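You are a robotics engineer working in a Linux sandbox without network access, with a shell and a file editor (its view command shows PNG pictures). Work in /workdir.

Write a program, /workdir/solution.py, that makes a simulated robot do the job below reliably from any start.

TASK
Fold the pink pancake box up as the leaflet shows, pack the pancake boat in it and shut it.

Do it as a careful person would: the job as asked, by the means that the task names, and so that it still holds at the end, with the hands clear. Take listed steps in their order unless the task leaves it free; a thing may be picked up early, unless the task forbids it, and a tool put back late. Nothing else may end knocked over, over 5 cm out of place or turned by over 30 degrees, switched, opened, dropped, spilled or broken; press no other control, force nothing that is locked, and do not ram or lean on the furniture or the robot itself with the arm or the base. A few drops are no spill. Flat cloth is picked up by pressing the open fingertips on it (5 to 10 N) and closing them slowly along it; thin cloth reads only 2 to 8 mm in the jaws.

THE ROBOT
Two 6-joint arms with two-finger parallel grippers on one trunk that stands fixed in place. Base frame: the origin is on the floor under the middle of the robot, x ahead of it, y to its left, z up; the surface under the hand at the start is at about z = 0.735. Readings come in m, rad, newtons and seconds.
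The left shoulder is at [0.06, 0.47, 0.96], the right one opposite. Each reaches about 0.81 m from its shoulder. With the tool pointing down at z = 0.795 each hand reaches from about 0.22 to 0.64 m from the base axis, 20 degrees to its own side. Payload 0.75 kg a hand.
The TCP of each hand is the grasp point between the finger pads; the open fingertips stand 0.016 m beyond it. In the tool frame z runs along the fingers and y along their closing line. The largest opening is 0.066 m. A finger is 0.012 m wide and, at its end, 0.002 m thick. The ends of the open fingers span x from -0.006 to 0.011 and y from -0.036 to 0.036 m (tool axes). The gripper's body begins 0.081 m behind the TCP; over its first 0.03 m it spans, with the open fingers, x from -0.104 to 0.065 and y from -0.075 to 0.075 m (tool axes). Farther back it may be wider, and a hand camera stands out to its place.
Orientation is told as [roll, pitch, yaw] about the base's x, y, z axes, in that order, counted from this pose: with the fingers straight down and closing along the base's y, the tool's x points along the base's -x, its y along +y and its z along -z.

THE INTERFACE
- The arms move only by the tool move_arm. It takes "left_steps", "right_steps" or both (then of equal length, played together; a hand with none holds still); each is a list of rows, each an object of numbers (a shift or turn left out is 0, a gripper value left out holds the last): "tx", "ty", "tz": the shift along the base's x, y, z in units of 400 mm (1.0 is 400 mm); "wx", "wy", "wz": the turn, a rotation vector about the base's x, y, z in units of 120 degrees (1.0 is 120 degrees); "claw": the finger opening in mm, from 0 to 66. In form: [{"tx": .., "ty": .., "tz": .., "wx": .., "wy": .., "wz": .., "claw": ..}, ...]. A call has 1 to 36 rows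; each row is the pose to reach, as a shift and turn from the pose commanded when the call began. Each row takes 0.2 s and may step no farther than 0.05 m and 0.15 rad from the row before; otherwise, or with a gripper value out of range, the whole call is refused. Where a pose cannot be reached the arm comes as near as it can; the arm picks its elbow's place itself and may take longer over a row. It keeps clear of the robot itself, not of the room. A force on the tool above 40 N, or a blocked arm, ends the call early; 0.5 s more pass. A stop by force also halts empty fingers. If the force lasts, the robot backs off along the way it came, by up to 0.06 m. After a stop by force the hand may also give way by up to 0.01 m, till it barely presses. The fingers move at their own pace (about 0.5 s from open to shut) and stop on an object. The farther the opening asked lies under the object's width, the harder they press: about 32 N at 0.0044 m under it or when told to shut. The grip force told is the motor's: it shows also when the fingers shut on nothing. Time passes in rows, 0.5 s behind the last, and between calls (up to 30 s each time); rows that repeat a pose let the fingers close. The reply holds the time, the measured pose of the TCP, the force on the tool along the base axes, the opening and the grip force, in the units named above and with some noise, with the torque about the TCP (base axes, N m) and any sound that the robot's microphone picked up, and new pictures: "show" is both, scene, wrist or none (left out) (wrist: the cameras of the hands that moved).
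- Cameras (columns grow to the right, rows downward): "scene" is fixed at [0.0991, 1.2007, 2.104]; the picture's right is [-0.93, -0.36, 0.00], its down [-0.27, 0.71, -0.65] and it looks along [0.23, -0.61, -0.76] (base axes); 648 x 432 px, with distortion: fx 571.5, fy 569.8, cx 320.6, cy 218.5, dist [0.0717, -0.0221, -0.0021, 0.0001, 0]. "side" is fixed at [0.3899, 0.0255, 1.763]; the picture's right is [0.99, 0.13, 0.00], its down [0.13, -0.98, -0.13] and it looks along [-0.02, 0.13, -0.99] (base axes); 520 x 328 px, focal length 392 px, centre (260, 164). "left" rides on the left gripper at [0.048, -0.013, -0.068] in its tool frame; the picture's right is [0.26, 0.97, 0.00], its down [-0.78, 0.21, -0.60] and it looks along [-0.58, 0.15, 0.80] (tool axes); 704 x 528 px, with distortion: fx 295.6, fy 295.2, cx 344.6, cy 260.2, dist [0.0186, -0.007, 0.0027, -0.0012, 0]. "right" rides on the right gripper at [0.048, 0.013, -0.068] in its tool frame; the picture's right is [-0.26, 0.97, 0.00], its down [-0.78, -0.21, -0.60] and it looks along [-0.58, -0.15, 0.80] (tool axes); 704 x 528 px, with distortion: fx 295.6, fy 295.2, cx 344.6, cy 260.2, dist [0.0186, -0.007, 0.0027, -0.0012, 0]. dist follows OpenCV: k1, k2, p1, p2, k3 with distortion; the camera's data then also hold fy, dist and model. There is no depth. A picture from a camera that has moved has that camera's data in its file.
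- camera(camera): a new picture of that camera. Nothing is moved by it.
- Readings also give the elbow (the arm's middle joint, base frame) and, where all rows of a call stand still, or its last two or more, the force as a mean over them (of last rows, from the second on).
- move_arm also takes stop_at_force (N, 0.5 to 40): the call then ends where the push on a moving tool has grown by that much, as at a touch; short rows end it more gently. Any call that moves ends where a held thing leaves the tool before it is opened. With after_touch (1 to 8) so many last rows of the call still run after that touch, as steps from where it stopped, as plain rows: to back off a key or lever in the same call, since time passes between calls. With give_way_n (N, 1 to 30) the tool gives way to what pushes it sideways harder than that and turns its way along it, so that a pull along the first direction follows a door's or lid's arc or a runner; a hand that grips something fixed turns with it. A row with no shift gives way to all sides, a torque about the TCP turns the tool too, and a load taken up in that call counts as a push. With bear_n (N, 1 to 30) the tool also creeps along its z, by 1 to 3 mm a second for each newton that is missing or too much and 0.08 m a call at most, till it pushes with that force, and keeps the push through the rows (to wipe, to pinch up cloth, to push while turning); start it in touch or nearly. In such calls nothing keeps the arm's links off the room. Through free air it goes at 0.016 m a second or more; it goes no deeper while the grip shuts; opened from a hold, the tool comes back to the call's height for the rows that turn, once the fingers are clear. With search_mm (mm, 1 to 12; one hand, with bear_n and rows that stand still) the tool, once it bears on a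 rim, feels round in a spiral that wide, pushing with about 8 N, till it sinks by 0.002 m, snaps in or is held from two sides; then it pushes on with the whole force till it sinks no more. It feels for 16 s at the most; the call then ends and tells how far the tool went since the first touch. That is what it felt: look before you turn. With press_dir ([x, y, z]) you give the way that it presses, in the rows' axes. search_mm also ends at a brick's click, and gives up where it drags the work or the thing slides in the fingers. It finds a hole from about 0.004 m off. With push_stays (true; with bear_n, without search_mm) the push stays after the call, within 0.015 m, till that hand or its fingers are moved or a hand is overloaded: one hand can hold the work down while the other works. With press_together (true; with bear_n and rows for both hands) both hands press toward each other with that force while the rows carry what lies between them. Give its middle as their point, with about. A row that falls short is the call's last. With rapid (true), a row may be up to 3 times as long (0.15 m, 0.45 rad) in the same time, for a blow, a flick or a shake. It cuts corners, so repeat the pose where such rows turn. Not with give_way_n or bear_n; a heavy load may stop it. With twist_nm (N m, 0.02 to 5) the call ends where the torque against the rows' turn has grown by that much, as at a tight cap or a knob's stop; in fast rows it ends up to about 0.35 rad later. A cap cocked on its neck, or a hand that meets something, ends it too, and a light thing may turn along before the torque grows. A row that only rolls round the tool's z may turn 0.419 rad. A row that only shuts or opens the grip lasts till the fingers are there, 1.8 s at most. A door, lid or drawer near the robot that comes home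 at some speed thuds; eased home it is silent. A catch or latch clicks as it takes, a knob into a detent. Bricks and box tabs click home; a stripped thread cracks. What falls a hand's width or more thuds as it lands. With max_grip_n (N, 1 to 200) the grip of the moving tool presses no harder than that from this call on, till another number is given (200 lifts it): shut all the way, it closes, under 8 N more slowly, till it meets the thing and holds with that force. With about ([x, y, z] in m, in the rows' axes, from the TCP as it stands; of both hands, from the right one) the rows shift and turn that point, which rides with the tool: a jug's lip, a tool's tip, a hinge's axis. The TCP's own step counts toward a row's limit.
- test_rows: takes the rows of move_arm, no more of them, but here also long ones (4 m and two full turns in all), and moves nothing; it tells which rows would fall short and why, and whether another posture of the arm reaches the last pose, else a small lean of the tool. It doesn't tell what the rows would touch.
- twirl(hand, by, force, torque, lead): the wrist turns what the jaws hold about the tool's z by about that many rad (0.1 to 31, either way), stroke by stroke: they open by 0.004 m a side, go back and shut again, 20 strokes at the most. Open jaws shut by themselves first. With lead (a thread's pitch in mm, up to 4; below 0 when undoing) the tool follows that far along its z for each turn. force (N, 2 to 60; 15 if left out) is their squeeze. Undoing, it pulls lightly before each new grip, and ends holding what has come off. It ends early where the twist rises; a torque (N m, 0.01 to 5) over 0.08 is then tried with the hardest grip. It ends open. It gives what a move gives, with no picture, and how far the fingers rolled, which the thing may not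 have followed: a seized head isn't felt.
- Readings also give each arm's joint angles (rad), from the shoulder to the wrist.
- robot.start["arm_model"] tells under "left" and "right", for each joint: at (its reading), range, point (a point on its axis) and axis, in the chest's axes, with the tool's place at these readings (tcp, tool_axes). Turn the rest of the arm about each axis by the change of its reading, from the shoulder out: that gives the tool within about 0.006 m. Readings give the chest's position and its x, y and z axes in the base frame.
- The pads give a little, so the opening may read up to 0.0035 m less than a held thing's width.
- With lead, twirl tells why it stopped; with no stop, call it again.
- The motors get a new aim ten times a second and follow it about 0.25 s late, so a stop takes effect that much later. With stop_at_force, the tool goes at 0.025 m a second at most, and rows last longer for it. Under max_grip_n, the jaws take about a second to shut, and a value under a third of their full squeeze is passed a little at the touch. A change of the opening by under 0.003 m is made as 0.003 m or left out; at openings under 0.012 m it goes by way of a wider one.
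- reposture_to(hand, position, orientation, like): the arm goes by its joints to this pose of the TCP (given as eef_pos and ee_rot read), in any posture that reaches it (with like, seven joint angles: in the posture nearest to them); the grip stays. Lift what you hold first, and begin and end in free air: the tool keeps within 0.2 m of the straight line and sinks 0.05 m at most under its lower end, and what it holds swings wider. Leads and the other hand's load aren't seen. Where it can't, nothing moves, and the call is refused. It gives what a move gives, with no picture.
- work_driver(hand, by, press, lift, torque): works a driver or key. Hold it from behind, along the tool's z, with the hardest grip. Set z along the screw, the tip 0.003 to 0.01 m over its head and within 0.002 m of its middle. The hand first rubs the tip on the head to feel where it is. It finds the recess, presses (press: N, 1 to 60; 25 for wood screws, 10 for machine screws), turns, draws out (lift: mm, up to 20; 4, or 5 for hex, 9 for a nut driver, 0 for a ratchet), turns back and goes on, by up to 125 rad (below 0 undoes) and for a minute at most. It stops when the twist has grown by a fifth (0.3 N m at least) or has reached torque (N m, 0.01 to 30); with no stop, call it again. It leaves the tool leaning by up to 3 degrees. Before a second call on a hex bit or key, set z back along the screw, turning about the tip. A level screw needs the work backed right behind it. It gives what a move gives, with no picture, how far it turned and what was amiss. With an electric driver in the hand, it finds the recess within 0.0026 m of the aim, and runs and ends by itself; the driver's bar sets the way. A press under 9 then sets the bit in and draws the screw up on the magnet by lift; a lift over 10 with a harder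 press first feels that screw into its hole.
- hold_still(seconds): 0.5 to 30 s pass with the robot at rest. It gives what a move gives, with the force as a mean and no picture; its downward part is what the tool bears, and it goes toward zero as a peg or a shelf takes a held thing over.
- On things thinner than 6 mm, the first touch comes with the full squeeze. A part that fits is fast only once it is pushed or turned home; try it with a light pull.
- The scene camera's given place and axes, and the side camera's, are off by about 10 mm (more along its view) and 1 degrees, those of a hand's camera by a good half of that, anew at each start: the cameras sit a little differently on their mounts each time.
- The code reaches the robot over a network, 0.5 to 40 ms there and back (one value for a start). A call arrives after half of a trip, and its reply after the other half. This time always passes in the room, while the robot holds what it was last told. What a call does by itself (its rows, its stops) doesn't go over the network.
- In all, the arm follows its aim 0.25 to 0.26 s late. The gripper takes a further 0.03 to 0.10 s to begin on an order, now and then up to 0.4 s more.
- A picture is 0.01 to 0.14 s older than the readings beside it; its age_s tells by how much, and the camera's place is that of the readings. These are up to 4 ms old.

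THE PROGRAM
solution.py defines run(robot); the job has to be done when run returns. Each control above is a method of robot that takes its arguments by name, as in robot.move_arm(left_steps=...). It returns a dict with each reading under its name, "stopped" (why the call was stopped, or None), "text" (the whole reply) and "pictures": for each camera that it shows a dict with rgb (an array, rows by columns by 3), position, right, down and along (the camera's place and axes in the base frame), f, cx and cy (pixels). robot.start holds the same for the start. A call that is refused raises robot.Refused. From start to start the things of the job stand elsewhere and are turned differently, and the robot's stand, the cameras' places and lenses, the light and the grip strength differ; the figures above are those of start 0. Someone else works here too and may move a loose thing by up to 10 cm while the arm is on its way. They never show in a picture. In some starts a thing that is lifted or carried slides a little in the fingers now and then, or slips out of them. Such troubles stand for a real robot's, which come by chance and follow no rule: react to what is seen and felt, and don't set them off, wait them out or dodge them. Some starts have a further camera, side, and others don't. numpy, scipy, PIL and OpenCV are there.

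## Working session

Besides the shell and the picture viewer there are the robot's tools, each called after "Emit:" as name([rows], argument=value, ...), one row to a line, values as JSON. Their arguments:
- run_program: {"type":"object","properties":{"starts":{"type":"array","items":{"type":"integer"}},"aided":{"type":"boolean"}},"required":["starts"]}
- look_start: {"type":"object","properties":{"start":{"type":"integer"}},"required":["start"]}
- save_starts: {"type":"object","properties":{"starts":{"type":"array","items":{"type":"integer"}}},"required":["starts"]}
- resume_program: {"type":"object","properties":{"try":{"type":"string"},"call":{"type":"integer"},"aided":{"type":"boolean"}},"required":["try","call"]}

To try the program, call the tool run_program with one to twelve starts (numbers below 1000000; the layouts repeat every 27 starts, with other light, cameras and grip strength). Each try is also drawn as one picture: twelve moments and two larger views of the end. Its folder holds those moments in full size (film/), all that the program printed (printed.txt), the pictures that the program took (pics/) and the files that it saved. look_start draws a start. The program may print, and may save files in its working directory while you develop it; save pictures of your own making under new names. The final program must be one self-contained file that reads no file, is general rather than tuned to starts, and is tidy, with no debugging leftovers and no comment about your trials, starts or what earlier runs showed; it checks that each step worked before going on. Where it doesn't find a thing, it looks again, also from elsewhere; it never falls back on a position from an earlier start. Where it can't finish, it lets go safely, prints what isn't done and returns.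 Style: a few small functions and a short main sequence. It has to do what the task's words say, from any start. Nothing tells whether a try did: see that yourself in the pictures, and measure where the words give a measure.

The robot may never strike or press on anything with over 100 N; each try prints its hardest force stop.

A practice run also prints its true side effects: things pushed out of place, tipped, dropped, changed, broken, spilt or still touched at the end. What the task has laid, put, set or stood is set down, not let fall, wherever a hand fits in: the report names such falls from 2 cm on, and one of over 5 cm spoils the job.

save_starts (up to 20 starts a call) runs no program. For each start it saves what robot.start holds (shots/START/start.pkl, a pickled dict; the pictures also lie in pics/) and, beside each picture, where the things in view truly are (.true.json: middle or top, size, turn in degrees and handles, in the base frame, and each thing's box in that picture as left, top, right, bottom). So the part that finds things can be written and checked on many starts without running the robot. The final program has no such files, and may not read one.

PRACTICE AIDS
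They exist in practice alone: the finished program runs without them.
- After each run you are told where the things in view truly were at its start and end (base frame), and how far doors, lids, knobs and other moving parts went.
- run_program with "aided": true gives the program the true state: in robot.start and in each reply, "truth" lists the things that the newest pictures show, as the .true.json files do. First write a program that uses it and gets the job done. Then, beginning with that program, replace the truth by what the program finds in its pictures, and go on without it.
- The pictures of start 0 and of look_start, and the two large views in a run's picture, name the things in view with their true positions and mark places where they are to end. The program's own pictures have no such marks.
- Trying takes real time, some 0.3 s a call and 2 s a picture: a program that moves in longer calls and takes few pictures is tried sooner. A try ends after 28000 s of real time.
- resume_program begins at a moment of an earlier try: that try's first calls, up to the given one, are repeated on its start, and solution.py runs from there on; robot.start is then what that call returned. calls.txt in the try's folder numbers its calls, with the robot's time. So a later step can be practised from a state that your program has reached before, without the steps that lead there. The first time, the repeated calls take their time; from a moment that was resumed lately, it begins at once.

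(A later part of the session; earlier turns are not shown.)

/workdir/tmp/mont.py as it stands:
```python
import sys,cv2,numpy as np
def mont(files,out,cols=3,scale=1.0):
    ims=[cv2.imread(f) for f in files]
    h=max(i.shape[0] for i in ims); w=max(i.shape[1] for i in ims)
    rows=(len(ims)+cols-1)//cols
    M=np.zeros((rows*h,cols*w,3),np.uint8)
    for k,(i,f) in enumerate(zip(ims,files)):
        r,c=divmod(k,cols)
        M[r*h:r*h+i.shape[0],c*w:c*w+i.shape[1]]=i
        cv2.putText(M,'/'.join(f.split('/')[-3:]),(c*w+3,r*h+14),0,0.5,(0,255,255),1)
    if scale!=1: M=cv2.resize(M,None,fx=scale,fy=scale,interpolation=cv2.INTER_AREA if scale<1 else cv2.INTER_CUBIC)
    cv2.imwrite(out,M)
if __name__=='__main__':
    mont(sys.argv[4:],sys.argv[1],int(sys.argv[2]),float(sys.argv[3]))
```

```bash
cd /workdir; cat runs/072_start0/log.txt | cut -c1-1500; grep -h -A2 "STEP 12" runs/06[79]*/log.txt | grep -o "see\[shut\].* box [^ ]*" | cut -d' ' -f4 | tr '\n' ' '
```

```text
#0 0s 364
#0 0s 356 achieve/fold_side l 3/14 bot's body 0.004
#0 0s 346 achieve/bend_back l 1/15 bot's body 0.005; achieve/fold_front r 3/6 bot's body 0.005; lift_side/prise l 1/6 bot's body 0.004; achieve/fold_side l 4/14 bot's body 0.012; achieve/tuck_wings r 4/12 bot's body 0.007; achieve/tuck_wings l 4/12 bot's body 0.007
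366,-5,-0.8 367,-6,-1.5 364,-4,-0.8 366,-4,-1.3 365,-4,-0.7 367,-5,-1.2 365,-2,-1.0 367,-2,-1.8 366,-5,-0.9 367,-5,-1.2 366,-3,-0.2 368,-3,-0.4 366,-2,-1.0 368,-2,-1.6 364,-4,-0.6 365,-4,-1.1 365,1,-0.2 366,1,-1.1 365,-2,-0.5 367,-3,-0.8 367,-5,-0.3 369,-6,-1.0 365,-5,-0.1 367,-6,-0.8 365,-6,-0.6 366,-8,-1.3 
```

```bash
cd /workdir; ls runs/067_start27/pics/*right.png | sed -n 9,13p; python3 tmp/mont.py tmp/a.png 2 0.8 $(ls runs/067_start27/pics/*right.png | sed -n '10p;12p')
```

```text
runs/067_start27/pics/030_right.png
runs/067_start27/pics/033_right.png
runs/067_start27/pics/037_right.png
runs/067_start27/pics/040_right.png
runs/067_start27/pics/061_right.png
```

View /workdir/tmp/a.png

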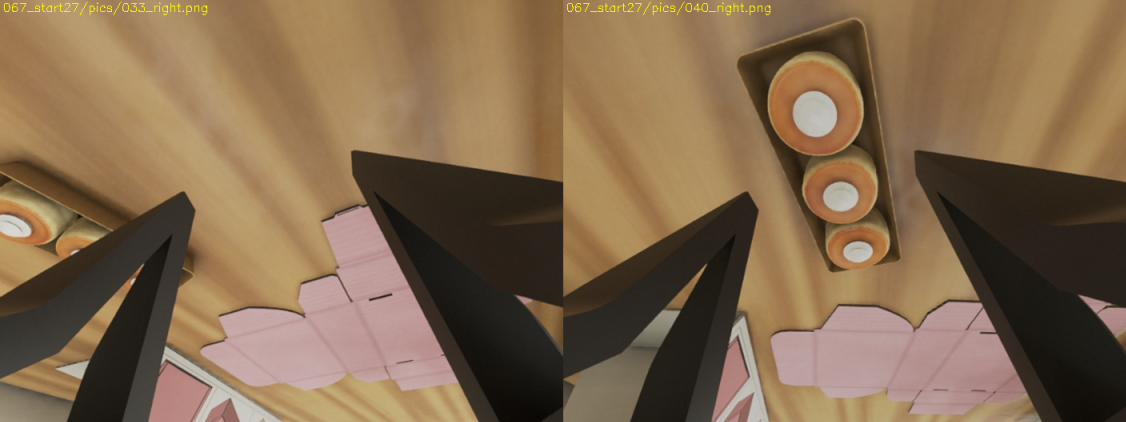

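```bash
cd /workdir && : > prog/x.py && wc -l prog/*.py && cat prog/a_core.py prog/b_see.py
```

```text
  336 prog/a_core.py
  274 prog/b_see.py
  186 prog/c_move.py
  238 prog/d_fold.py
  203 prog/e_lid.py
   77 prog/f_main.py
    0 prog/x.py
  126 prog/z_dev.py
 1440 total
"""Fold the pink pancake box, pack the pancake boat in it and shut it.

Places on the box are in mm and degrees, from the middle of its floor: u toward the lid, v to the left, z up from the table.
"""
import re
from contextlib import suppress

import cv2
import numpy as np
from scipy.ndimage import map_coordinates
from scipy.optimize import least_squares
from scipy.spatial.transform import Rotation

MM = 1e-3
UP = np.array([0.0, 0.0, 1.0])
TABLE = 0.735


class Mishap(Exception):
    """A step went wrong and may be tried again."""


class Unfinished(Exception):
    """The job cannot be finished."""


# ---------------------------------------------------------------- geometry

inv, norm = np.linalg.inv, np.linalg.norm


def unit(v):
    return v / norm(v, axis=-1, keepdims=True)


def heading(angle):
    return np.array([np.cos(np.radians(angle)), np.sin(np.radians(angle)), 0])


def rotation(vec):
    return cv2.Rodrigues(np.asarray(vec, float))[0]


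def frame(R=np.eye(3), p=(0, 0, 0)):
    T = np.eye(4)
    T[:3, :3], T[:3, 3] = R, p
    return T


def twist(x):
    return frame(rotation(x[:3]), x[3:6])


def hinge(axis, point, angle):
    R = rotation(np.multiply(axis, angle))
    return frame(R, point - R @ point)


def about(axis, point, angle):
    return hinge(axis, np.array(point) * MM, np.radians(angle))


def shift(u=0, v=0, z=0):
    return frame(p=np.array([u, v, z]) * MM)


def flat(u, v, yaw=0):
    return shift(u, v) @ about(UP, (0, 0, 0), yaw)


def yaw_of(pose):
    return np.degrees(np.arctan2(-pose[0, 1], pose[1, 1]))


def apply(T, points):
    return np.asarray(points) @ T[:3, :3].T + T[:3, 3]


def gap(A, B):
    """Shift and turn that lead from pose A to pose B."""
    return B[:3, 3] - A[:3, 3], Rotation.from_matrix(B[:3, :3] @ A[:3, :3].T).as_rotvec()


def near(A, B, distance, angle):
    move, turn = gap(A, B)
    return norm(move) < distance * MM and norm(turn) < np.radians(angle)


def blend(A, B, k):
    move, turn = gap(A, B)
    return frame(rotation(turn * k) @ A[:3, :3], A[:3, 3] + move * k)


def raised(pose, height):
    return shift(z=height) @ pose


def lifted(pose, height):
    return raised(pose, max(0, height - pose[2, 3] / MM))


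# ---------------------------------------------------------------- arms

DOWN = np.diag([-1.0, 1.0, -1.0])
TIP = np.array([3.4, 0.0, 16.0]) * MM                       # between the fingertips, in the tool's frame
JOINTS = [0, 1, 3, 4, 5, 6]
SLACK = np.array([1, 1.2, 1.5, 4, 3, 6]) * MM               # per joint, rad: changes too small to chase,
DROOP = np.array([0, -14.7, -8.7, 0, 0, 0]) * MM            # sag under the arm's weight,
DEAD_BAND = np.array([3.1, 11.8, 8.2, 2.2, 3, 2.8]) * MM    # and lag from friction
STIFFNESS = np.array([70, 240, 230, 30, 100, 10])           # N m / rad


def hand(u, v, z, spin=0, lean=0, toward=0):
    """Fingertip pose: the wrist leans toward the heading `toward`."""
    R = rotation(np.radians(lean) * heading(toward + 90)) @ rotation(np.radians(spin) * UP) @ DOWN
    return frame(R, np.array([u, v, z]) * MM)


def mirrored(arm, u, v, z, spin=0, lean=0, toward=0):
    """A pose given for the left hand, or its mirror image for the right one."""
    return hand(u, arm.side * v, z, arm.side * spin, lean, arm.side * toward)


def finger(pose, side, claw):
    """Hand pose that puts the inner edge of one fingertip (side +1 or -1 along the tool's y) at `pose`."""
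    return pose @ shift(v=-side * claw / 2)


def at(pose, push=(0, 0, 0), claw=None):
    """A waypoint: the pose, the force to push with there, and the opening (as before if left out)."""
    return pose if isinstance(pose, tuple) else (pose, np.array(push, float), claw)


class Arm:
    """One arm, with a model of its soft joints. Poses are those of the point between the fingertips."""

    def __init__(self, name, start):
        model, chest, picture = start["arm_model"][name], np.array(start["chest position"]), start["pictures"][name]
        self.name, self.side = name, 1 if name == "left" else -1
        self.axes = unit(np.array(model["axis"])[JOINTS])
        self.points = np.array(model["point"])[JOINTS] + chest
        self.limits = np.array(model["range"])[JOINTS]
        self.q0 = np.array(model["at"])[JOINTS]
        R = Rotation.from_matrix(np.transpose(model["tool_axes"])).as_matrix()
        self.tip0 = frame(R, model["tcp"] + chest + R @ TIP)
        self.base, self.zero = frame(p=-TABLE * UP), np.zeros(6)
        self.read(start)
        R = Rotation.from_matrix(np.transpose([picture["right"], picture["down"], picture["along"]])).as_matrix()
        self.mount = inv(self.chain(self.q)[0]) @ frame(R, picture["position"])
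        self.balance = white_balance(picture["rgb"])
        self.aim, self.trim, self.claw, self.holding = self.q, np.zeros(6), 66, False
        self.relax()

    def relax(self):
        self.goal, self.way, self.push = self.pose(), np.zeros(6), np.zeros(3)

    def chain(self, q):
        """Fingertip pose and Jacobian at these joint angles."""
        T, axes, points = np.eye(4), [], []
        for axis, point, angle in zip(self.axes, self.points, q - self.q0):
            axes.append(T[:3, :3] @ axis)
            points.append(apply(T, point))
            T = T @ hinge(axis, point, angle)
        T = T @ self.tip0
        return T, np.hstack([np.cross(axes, T[:3, 3] - points), axes]).T

    def solve(self, goal, q):
        for _ in range(40):
            T, J = self.chain(q)
            miss = np.concatenate(gap(T, goal))
            if np.abs(miss).max() < 1e-5:
                return q
            step = np.linalg.solve(J.T @ J + 1e-6 * np.eye(6), J.T @ miss)
            q = q + step / max(1, np.abs(step).max() / 0.3)
        return None

    def read(self, reply):
        R = Rotation.from_euler("xyz", reply[self.name + "_ee_rot"]).as_matrix() @ DOWN
        q = np.array(reply[self.name + "_joint angles"])[JOINTS]
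        exact = self.solve(frame(R, reply[self.name + "_eef_pos"] + R @ TIP), q)
        self.q = q if exact is None else exact
        self.width, self.force = reply[self.name + "_width"] / MM, norm(reply[self.name + "_wrist_force"])

    def pose(self):
        return self.base @ self.chain(self.q + self.zero)[0]

    def room(self, pose):
        """About how many degrees the shoulder stays clear of its stop."""
        wrist = apply(inv(self.base) @ pose, [0, 0, -0.216]) - self.points[1]
        return np.degrees(np.arccos(min(1, norm(wrist) / 0.606)) + min(0, np.arcsin(unit(wrist)[2]))) - 9.6

    def joints(self, goal, start):
        q = self.solve(inv(self.base) @ goal, start + self.zero)
        if q is None or np.any(np.abs(q - self.zero - self.limits.mean(1)) > np.ptp(self.limits, axis=1) / 2 - 0.03):
            raise Mishap(f"the {self.name} hand cannot reach {goal[:3, 3].round(3)}")
        return q - self.zero

    def lag(self, q):
        """How far the aim must lead the joints to hold them at q with the wanted push."""
        T, J = self.chain(q)
        lever = J[2] + np.cross(J[3:].T, -0.16 * T[:3, 2])[:, 2]
        load = np.array([1, lever[1] / -0.4, lever[2] / -0.265, 1, 1, 1])
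        return load * (DROOP + DEAD_BAND * self.way) + J[:3].T @ self.push / STIFFNESS

    def trace(self, waypoints, speed):
        """Rows through waypoints, at most `speed` mm apart and easing into the last."""
        path = [(self.goal, self.push, self.claw)]
        for left, point in enumerate(waypoints, 1 - len(waypoints)):
            (A, a, c), (B, b, d) = path[-1], at(point)
            d = c if d is None else d
            move, turn = map(norm, gap(A, B))
            count = np.ceil(max(move / MM / speed, turn / min(0.1, 0.012 * speed), norm(b - a) / 4, abs(d - c) / 20, 1e-6))
            steps = np.arange(1, count + 1)
            if left == 0 and move / count > 6 * MM:
                steps = np.r_[steps[:-1], count - 0.4, count - 0.12, count]
            path += [(blend(A, B, k), a + (b - a) * k, c + (d - c) * k) for k in steps / count]
        return path[1:]

    def follows(self, waypoints):
        """Whether the joints can follow the waypoints without the wrist going straight."""
        chain = [self.q]
        try:
            for pose, _, _ in self.trace(waypoints, 25):
                chain.append(self.joints(pose, chain[-1]))
        except Mishap:
            return False
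        return min(q[4] for q in chain) > min(0.17, self.q[4] - 0.03)

    def lead(self, path):
        """Joint aims and openings that follow a path of (pose, push, claw)."""
        chain = [self.joints(self.goal, self.q) if self.push.any() else self.q]
        for pose, _, _ in path:
            chain.append(self.joints(pose, chain[-1]))
        q, aims = chain[0], []
        for last, wanted, (self.goal, self.push, self.claw) in zip(chain, chain[1:], path):
            moving = np.abs(wanted - q) > SLACK
            self.way = np.where(moving, np.sign(wanted - q), self.way)
            self.trim = self.trim * np.exp(-np.abs(wanted - last) / 0.1)
            q = np.where(moving, wanted, q)
            aims.append((wanted + self.lag(wanted) + self.trim, self.claw))
        return aims

    def learn(self, before):
        """Trim the aims by how far the joints really trail them."""
        surprise = self.aim - self.q - self.lag(self.q) - self.trim
        telling = ((self.q - before) * self.way > MM) | (surprise * self.way > 0)
        self.trim = np.clip(self.trim + 0.8 * surprise * telling, -0.015, 0.015)

    def rows(self, aims):
        tcp = frame(p=-TIP)
        first, rows = self.chain(self.aim)[0] @ tcp, []
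        for aim, claw in aims:
            move, turn = gap(first, self.chain(aim)[0] @ tcp)
            values = np.r_[move / 0.4, turn / np.radians(120), np.clip(claw, 0, 66)]
            rows.append(dict(zip(("tx", "ty", "tz", "wx", "wy", "wz", "claw"), values.tolist())))
        return rows


class Rig:
    """Both arms, and what is known of the box: its pose and the angles of the creases that have been worked."""

    def __init__(self, robot):
        self.robot, self.clicks = robot, 0
        self.arms = self.left, self.right = Arm("left", robot.start), Arm("right", robot.start)
        self.box, self.angles = np.eye(4), {}

    def other(self, arm):
        return self.right if arm is self.left else self.left

    def note(self, reply):
        """Take in the readings; gives why the call was stopped or fell short, if it did."""
        self.clicks += reply["text"].count("click")
        for arm in self.arms:
            arm.read(reply)
        return reply["stopped"] or next((key for key in reply if "out of reach" in key and "short by 0.0 m" not in str(reply[key])), None)

    def sync(self, arm):
        """Order the arm to where it is, so that later shifts count from a known aim."""
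        for _ in range(3):
            arm.aim = arm.q + DROOP
            tcp = arm.chain(arm.aim)[0] @ frame(p=-TIP)
            turn = Rotation.from_matrix(tcp[:3, :3] @ DOWN).as_euler("xyz")
            if not self.note(self.robot.reposture_to(hand=arm.name, position=tcp[:3, 3].tolist(), orientation=turn.tolist(), like=np.insert(arm.aim, 2, 0).tolist())):
                return

    def play(self, aims, **options):
        """Send joint aims, 36 rows a call."""
        while aims:
            count = min(36, max(map(len, aims.values())))
            part = {arm: (a + a[-1:] * count)[:count] for arm, a in aims.items()}
            stop = self.note(self.robot.move_arm(**{arm.name + "_steps": arm.rows(a) for arm, a in part.items()}, **options))
            if stop:
                aims = self.after_stop(stop, aims)
                continue
            for arm in part:
                arm.aim = part[arm][-1][0]
            aims = {arm: a[count:] for arm, a in aims.items() if a[count:]}

    def after_stop(self, stop, aims):
        """A stop drops both arms' aims. Gives the rows left, if card only sprang out of fingers that were not to hold it."""
        aims = {arm: aims.get(arm, [(arm.aim, arm.claw)]) for arm in self.arms}
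        sprung = re.search(r"row (\d+) \((\w+) hand\): the held thing left", stop)
        for arm in self.arms:
            self.sync(arm)
        if sprung and not getattr(self, sprung[2]).holding:
            aims = {arm: a[min(int(sprung[1]), len(a)) - 1:] for arm, a in aims.items()}
            return {arm: [((arm.aim + a[0][0]) / 2, a[0][1])] + a for arm, a in aims.items()}
        for arm in self.arms:
            arm.relax()
        raise Mishap(stop)

    def move(self, paths, speed=25, free=True):
        """Lead hands through waypoints; `free` tells that they end touching nothing."""
        before = {arm: arm.q for arm in paths}
        self.play({arm: arm.lead(arm.trace(waypoints, speed)) for arm, waypoints in paths.items()})
        for arm in paths:
            arm.holding &= arm.claw == 0
            if free and not arm.push.any():
                arm.learn(before[arm])

    def settle(self, arm):
        """Creep until the fingertips are where they should be."""
        for _ in range(3):
            if not near(arm.pose(), arm.goal, 1.2, 10):
                self.move({arm: [arm.goal]})

    def grip(self, arm, claw, **options):
        arm.claw, arm.holding = claw, arm.holding and claw == 0
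        self.play({arm: [(arm.aim, claw)] * 3}, **options)

    def wait(self, seconds):
        self.note(self.robot.hold_still(seconds=seconds))

    def look(self, arm):
        return View(self.robot.camera(camera=arm.name)["pictures"][arm.name], arm)


# ---------------------------------------------------------------- the box's shape

CARD = 3.0


def symmetric(points):
    return points + [(u, -v) for u, v in points[::-1]]


def panel_table():
    """The blank's panels: the one each hangs on, a point of its crease, the heading it reaches to, and its outline."""
    table = {"floor": (None, (0, 0), 0, symmetric([(-59, 98.2), (59, 98.2)])),
             "front": ("floor", (-59, 0), 180, symmetric([(-107, 4), (-116.8, 10.5), (-116.8, 95), (-59, 95)])),
             "back": ("floor", (59, 0), 0, symmetric([(59, 95), (117.1, 95)])),
             "lid": ("back", (117.1, 0), 0, symmetric([(117.1, 86.9), (231.8, 86.9)])),
             "tuck": ("lid", (231.8, 0), 0, symmetric([(231.8, 82.5), (260, 82.5), (272, 79.4), (280.4, 71), (283.5, 59.5)]))}
    ear = [(61.5, 95), (61.5, 145), (65, 149.5), (99, 149.5), (113, 124), (115, 95)]
    wing = [(120, 86.9), (121, 96), (128, 107), (142, 119), (168, 135.5), (207.5, 135.5), (225, 86.9)]
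    for side, s in (("left ", 1), ("right ", -1)):
        for name, parent, outline in (("front ear", "front", [(-u, v) for u, v in ear]), ("back ear", "back", ear), ("wing", "lid", wing),
                                      ("wall", "floor", [(-60, 98.2), (-60, 156.3), (60, 156.3), (60, 98.2)]),
                                      ("rim", side + "wall", [(-58, 156.3), (-58, 163.1), (58, 163.1), (58, 156.3)]),
                                      ("lining", side + "rim", [(-56, 163.1), (-53, 219.5), (53, 219.5), (56, 163.1)])):
            table[side + name] = (parent, (0, s * outline[0][1]), s * 90, [(u, s * v) for u, v in outline])
    return table


def dense(outline):
    """An outline as points about 12 mm apart, in m."""
    corners = np.array([(u, v, 0) for u, v in outline])
    return np.concatenate([np.linspace(a, b, 1 + int(norm(b - a) / 12), endpoint=False) for a, b in zip(corners, np.roll(corners, -1, 0))]) * MM


PANELS = {name: (parent, np.cross(heading(out), UP), (*point, CARD / 2), dense(outline)) for name, (parent, point, out, outline) in panel_table().items()}
LOCKED = 90                                                 # a crease at exactly this angle is held by the tabs
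CUT = [[(-116.8, 10.5), (-116.8, 95)], [(-115, 95), (-113, 124), (-99, 149.5), (-65, 149.5)],
       [(-56, 163), (-53, 218.5), (-43, 218.5)], [(-19, 218.5), (19, 218.5)], [(43, 218.5), (53, 218.5), (56, 163)],
       [(65, 149.5), (99, 149.5), (113, 124), (114.5, 104)], [(128, 107), (142, 119), (168, 135.5), (207.5, 135.5), (225, 87)],
       [(233, 82.5), (260, 82.5), (272, 79.4), (280.4, 71), (283.5, 59.5), (283.5, 0)],
       [(20, 89), (42, 89)], [(-42, 89), (-20, 89)], [(42, 93.5), (20, 93.5)], [(-20, 93.5), (-42, 93.5)]]


def panel_poses(box, angles):
    poses = {None: box}
    for name, (parent, axis, point, _) in PANELS.items():
        poses[name] = poses[parent] @ about(axis, point, angles[name]) if name in angles else poses[parent]
    return {name: poses[name] for name in PANELS}


def blank_edges():
    """Points on the flat blank's cut edges, each with the way along the edge and the way out of the card."""
    rows = []
    for line in CUT:
        for a, b in zip(np.array(line[:-1]), np.array(line[1:])):
            n, t = max(1, int(norm(b - a) / 6)), unit(b - a)
            for k in range(n):
                u, v = a + (b - a) * (k + 0.5) / n
                rows += [[[u, s * v, CARD], [t[0], s * t[1], 0], [-t[1], s * t[0], 0]] for s in (1, -1)]
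    return np.array(rows) * MM


def finger_edges(width):
    """The same for the fingers as their camera sees them, about the point between the tips."""
    rows, w = [], width / 2 - 0.2
    for s in (1, -1):
        for k in np.linspace(4, 35, 10):
            rows.append([[4.9 + 0.202 * k, s * (w + 2.3 + 0.433 * k), -k], [0.202, s * 0.433, -1], [1, s, 0]])
            rows.append([[-4.9 - 0.359 * k, s * (w + 0.099 * k), -k], [-0.359, s * 0.099, -1], [-1, -s, 0]])
        rows += [[[x, s * w, 0], [1, 0, 0], [0, -s, 1]] for x in np.linspace(-3, 3, 6)]
    return np.array(rows) * MM


# ---------------------------------------------------------------- seeing

WOOD = np.array([1.33, 1.0, 0.63])


def white_balance(rgb):
    """Gains that give the table top its usual colour."""
    pixels = cv2.blur(rgb, (5, 5)).reshape(-1, 3) + 1.0
    pixels = pixels[pixels[:, 0] > np.percentile(pixels[:, 0], 45)]
    ratios = pixels / pixels[:, 1:2]
    return (WOOD / np.median(ratios[ratios[:, 2] < np.percentile(ratios[:, 2], 35)], 0)).astype(np.float32)


def ramp(x, low, high):
    return np.clip((x - low) / (high - low), 0, 1)


class View:
    """A hand camera's picture without lens distortion and colour cast. Dark grey may hide the box, so it tells nothing."""

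    def __init__(self, picture, arm):
        self.K = np.array([[picture["f"], 0, picture["cx"]], [0, picture.get("fy", picture["f"]), picture["cy"]], [0, 0, 1]])
        straight = cv2.undistort(picture["rgb"], self.K, np.array(picture.get("dist", np.zeros(5)), float))
        self.rgb = cv2.GaussianBlur(straight.astype(np.float32), (0, 0), 0.8) * arm.balance + 1
        self.camera, self.q, self.width = arm.pose() @ arm.mount, arm.q, arm.width
        r, g, b = cv2.split(self.rgb)
        coloured = ramp(r / g, 1.12, 1.2) * ramp(r, 55, 75)
        self.known = np.maximum(coloured, ramp(g, 115, 140))
        self.pink = coloured * ramp(b / g, 0.72, 0.84)
        near_card, near_ground = (cv2.dilate(np.uint8(share > 0.6), np.ones((15, 15))) for share in (self.pink, self.known - self.pink))
        self.border = near_card * near_ground
        row, column = np.indices(r.shape)
        rays = np.stack([column, row, np.ones(r.shape)], -1) @ (self.camera[:3, :3] @ inv(self.K)).T
        ahead = self.camera[0, 3] + self.camera[2, 3] * rays[..., 0] / np.maximum(-rays[..., 2], 1e-6)
        self.trust = np.float32(np.where(ahead < 0.58, 1, 0.3))     # the leaflet stands farther off and has pink drawings

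    def pixels(self, points):
        """Where points of the camera's frame show."""
        return (points @ self.K.T)[..., :2] / np.maximum(points[..., 2:], MM)

    def silhouette(self, poses):
        mask, seen_from = np.zeros(self.pink.shape, np.uint8), inv(self.camera)
        for name, pose in poses.items():
            T = seen_from @ pose
            points = apply(T, PANELS[name][3] + (T[:3, 2] @ T[:3, 3] < 0) * CARD * MM * UP)
            points = points[points[:, 2] > 25 * MM]
            if len(points) > 2:
                cv2.fillPoly(mask, [np.int32(self.pixels(points) * 16)], 1, shift=4)
        return mask

    def misfit(self, poses, size):
        """Card that is expected but not seen (+) or seen but not expected (-), in squares of `size` pixels.

        In the smallest squares only the card's border counts, so that pink things behind it do not pull."""
        wrong = (self.known * self.silhouette(poses) - self.pink) * (self.border if size < 8 else 1)
        wrong = np.maximum(wrong, wrong * self.trust)
        return cv2.GaussianBlur(cv2.resize(wrong, None, fx=1 / size, fy=1 / size, interpolation=cv2.INTER_AREA), (3, 3), 0).ravel()


def align(views, model, spread, sizes=(16, 16, 16, 8, 8, 4, 4, 4, 4)):
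    """The unknowns (mm and degrees, each within about `spread` of zero) with which the model's panels best cover what is pink."""
    def misfit(x):
        poses = model(x)
        return np.concatenate([view.misfit(poses, size) for view in views])
    x, prior = np.zeros(len(spread)), np.diag(np.power(spread, -2.0))
    for size in sizes:
        J = np.stack([(misfit(x + d) - misfit(x - d)) * 2 / size for d in np.eye(len(x)) * size / 4], 1)
        x -= np.linalg.solve(J.T @ J * size / 3 + prior, J.T @ misfit(x) * size / 3 + prior @ x)
    return x


def agreement(views, box, angles):
    """The share of the box's silhouette that is pink."""
    poses = panel_poses(box, angles)
    masks = [view.silhouette(poses) for view in views]
    return sum(np.sum(m * v.pink) for m, v in zip(masks, views)) / max(10000, sum(np.sum(m * v.known) for m, v in zip(masks, views)))


def search_box(views, angles):
    """The place on the table at which the box covers the most pink and the least else."""
    grid = np.array([(u, v, 0) for u in range(-108, 290, 18) for v in range(-207, 220, 18)]) * MM
    points = np.array([apply(pose, point) for name, pose in panel_poses(np.eye(4), angles).items() for point in grid
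                       if cv2.pointPolygonTest(np.float32(PANELS[name][3][:, :2]), point[:2], False) > 0])
    places = [flat(x, y, yaw) for x in range(200, 540, 20) for y in range(-240, 440, 20) for yaw in range(-90, 91, 10)]
    score = np.zeros(len(places))
    for view in views:
        votes, seen_from = 2 * view.pink - view.known, inv(view.camera)
        for k, place in enumerate(places):
            column, row = view.pixels(apply(seen_from @ place, points)).T
            score[k] += map_coordinates(votes, [row, column], order=0).sum()
    return places[score.argmax()]


def fit_box(views, box, angles, worked=()):
    """The box's pose and angles that agree best with the pictures; those of the creases just `worked` may be far off."""
    def unpack(x):
        return box @ flat(*x[:3]), {**angles, **{name: angles[name] + change for name, change in zip(loose, x[3:])}}
    loose = [name for name in angles if name in worked or angles[name] != LOCKED]
    spread = [20, 20, 10] + [25 if name in worked else 4 for name in loose]
    return unpack(align(views, lambda x: panel_poses(*unpack(x)), spread))


def measure(views, box, before, expected):
    """The box's pose and angles after a step that may have brought creases to the `expected` angles, or not."""
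    def cost(box, angles):
        poses = panel_poses(box, angles)
        return sum(np.sum(view.misfit(poses, 8) ** 2) for view in views) + 0.1 * sum(abs(angles[name] - expected[name]) for name in expected)

    def fit(start):
        place, angles = fit_box(views, box, start, expected)
        for name in expected:
            angles = min([angles] + [{**angles, name: expected[name] + change} for change in range(-110, 61, 10)], key=lambda a: cost(place, a))
        return fit_box(views, place, angles, expected)
    starts = [{**before, **expected}] + [{**dict.fromkeys(expected, 0), **before}] * bool(expected)
    return min(map(fit, starts), key=lambda found: cost(*found))


def spot_boat(view, floor=0):
    """The boat's pose from its row of three cream blobs on orange pancakes, or None. It stands `floor` mm over the table."""
    x, y = np.meshgrid(np.arange(200, 760), np.arange(-520, 420), indexing="ij")
    plan = view.pixels(apply(inv(view.camera), np.stack([x, y, np.full(x.shape, floor + 33)], -1) * MM))
    r, g, b = cv2.split(cv2.remap(view.rgb, plan.astype(np.float32), None, cv2.INTER_LINEAR) + 1)
    orange = cv2.blur(np.float32((r > 1.37 * g) & (b < 0.75 * g)), (33, 33))
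    _, _, stats, middles = cv2.connectedComponentsWithStats(np.uint8((b > 0.78 * g) & (r < 1.25 * g) & (g > 80)))
    blobs = [m[::-1] + (200, -520) for m, s in zip(middles, stats) if 130 < s[4] < 600 and orange[int(m[1]), int(m[0])] > 0.35]
    for a in blobs:
        for c in blobs:
            middle = (a + c) / 2
            if a[1] < c[1] and 78 < norm(c - a) < 102 and any(norm(blob - middle) < 5 for blob in blobs):
                return flat(*middle, np.degrees(np.arctan2(*(c - a)[::-1])))
    return None


def match_edges(view, camera, edges, reach, contrast):
    """Search across each expected edge; gives the edge points that show, their pixels and normals."""
    points = edges[:, 0]
    spot, ahead, outside = (view.pixels(apply(inv(camera), p)) for p in (points, points + edges[:, 1], points + edges[:, 2]))
    normal = unit((ahead - spot)[:, ::-1] * (1, -1) + 1e-9)
    normal *= np.sign(np.sum(normal * (outside - spot), 1))[:, None]
    offsets = np.arange(-reach - 3, reach + 3.1, 0.5)
    line = spot[:, None] + normal[:, None] * offsets[:, None]
    colours = np.stack([map_coordinates(view.rgb[..., k], [line[..., 1], line[..., 0]], order=1, cval=np.nan) for k in range(3)], -1)
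    slope = np.abs(colours[:, 5:-7] - colours[:, 7:-5]).max(-1)
    score = np.nan_to_num(slope * (contrast(colours[:, :-12], colours[:, 12:]) > 15))
    best, rows = np.clip(score.argmax(1), 1, score.shape[1] - 2), np.arange(len(points))
    a, b, c = (slope[rows, best + k] for k in (-1, 0, 1))
    offset = offsets[6:-6][best] + np.clip(0.25 * (a - c) / np.minimum(a - 2 * b + c, -1e-6), -0.5, 0.5)
    seen = (score[rows, best] > 4) & np.isfinite(offset)
    return points[seen], (spot + normal * offset[:, None])[seen], normal[seen]


def card_step(inside, outside):
    r, g, b = np.moveaxis(inside, -1, 0)
    return (b - outside[..., 2]) * (b > 0.8 * g) * (r > 1.1 * g) * (r > 72) * (outside[..., 0] > 62)


def finger_step(inside, outside):
    return (outside[..., 0] - inside[..., 0]) * (inside.max(-1) < 122)


def edge_misfit(view, camera, match):
    points, pixels, normals = match
    return np.sum((view.pixels(apply(inv(camera), points)) - pixels) * normals, 1)


class Calibration:
    """Finds an arm's place, joint zeros and camera seat from pictures of the flat blank and the fingers."""
    SPREAD = np.r_[[0.03] * 2, 0.1, [0.03] * 3, [0.002, 0.01, 0.01, 0.03, 0.03, 0.04], [0.008] * 3, [0.005] * 3]

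    def __init__(self, arm, box):
        self.arm, self.box, self.base, self.mount = arm, box, inv(box) @ arm.base, arm.mount
        self.x, self.views = np.r_[np.zeros(6), arm.zero, np.zeros(6)], []

    def unpack(self, x):
        return twist(x[:6]) @ self.base, x[6:12], self.mount @ twist(x[12:])

    def cost(self, x, scale):
        base, zero, mount = self.unpack(x)
        parts = [(edge_misfit(view, base @ self.arm.chain(view.q + zero)[0] @ mount, card), edge_misfit(view, mount, fingers)) for view, card, fingers in self.views]
        r = np.concatenate(sum(parts, ())) / scale
        return np.r_[np.sign(r) * np.sqrt(np.log1p(r * r)) * 0.5, x / self.SPREAD]

    def add(self, view):
        def blank(x):
            return view.camera @ twist(np.r_[np.radians(x[:3]), x[3:] * MM]) @ inv(view.camera) @ self.box
        camera = inv(blank(align([view], lambda x: panel_poses(blank(x), {}), [4, 4, 4, 20, 20, 20], (32,) * 4 + (16, 16, 8, 8, 4)))) @ view.camera
        arm, edges = self.arm, blank_edges()
        self.views.append(None)
        for reach, scale in ((20, 20), (10, 4), (5, 1), (3, 0.5)):
            self.views[-1] = view, match_edges(view, camera, edges, min(reach, 6), card_step), match_edges(view, arm.mount, finger_edges(view.width), reach, finger_step)
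            self.x = least_squares(self.cost, self.x, x_scale=self.SPREAD, max_nfev=12, args=(scale,)).x
            base, arm.zero, arm.mount = self.unpack(self.x)
            arm.base = self.box @ base
            camera = inv(self.box) @ arm.pose() @ arm.mount
        arm.goal = arm.pose()

    def support(self):
        """For each picture, how many of the blank's edge points lie within a pixel of the fit."""
        base, zero, mount = self.unpack(self.x)
        return np.array([np.sum(np.abs(edge_misfit(view, base @ self.arm.chain(view.q + zero)[0] @ mount, card)) < 1) for view, card, _ in self.views])
```

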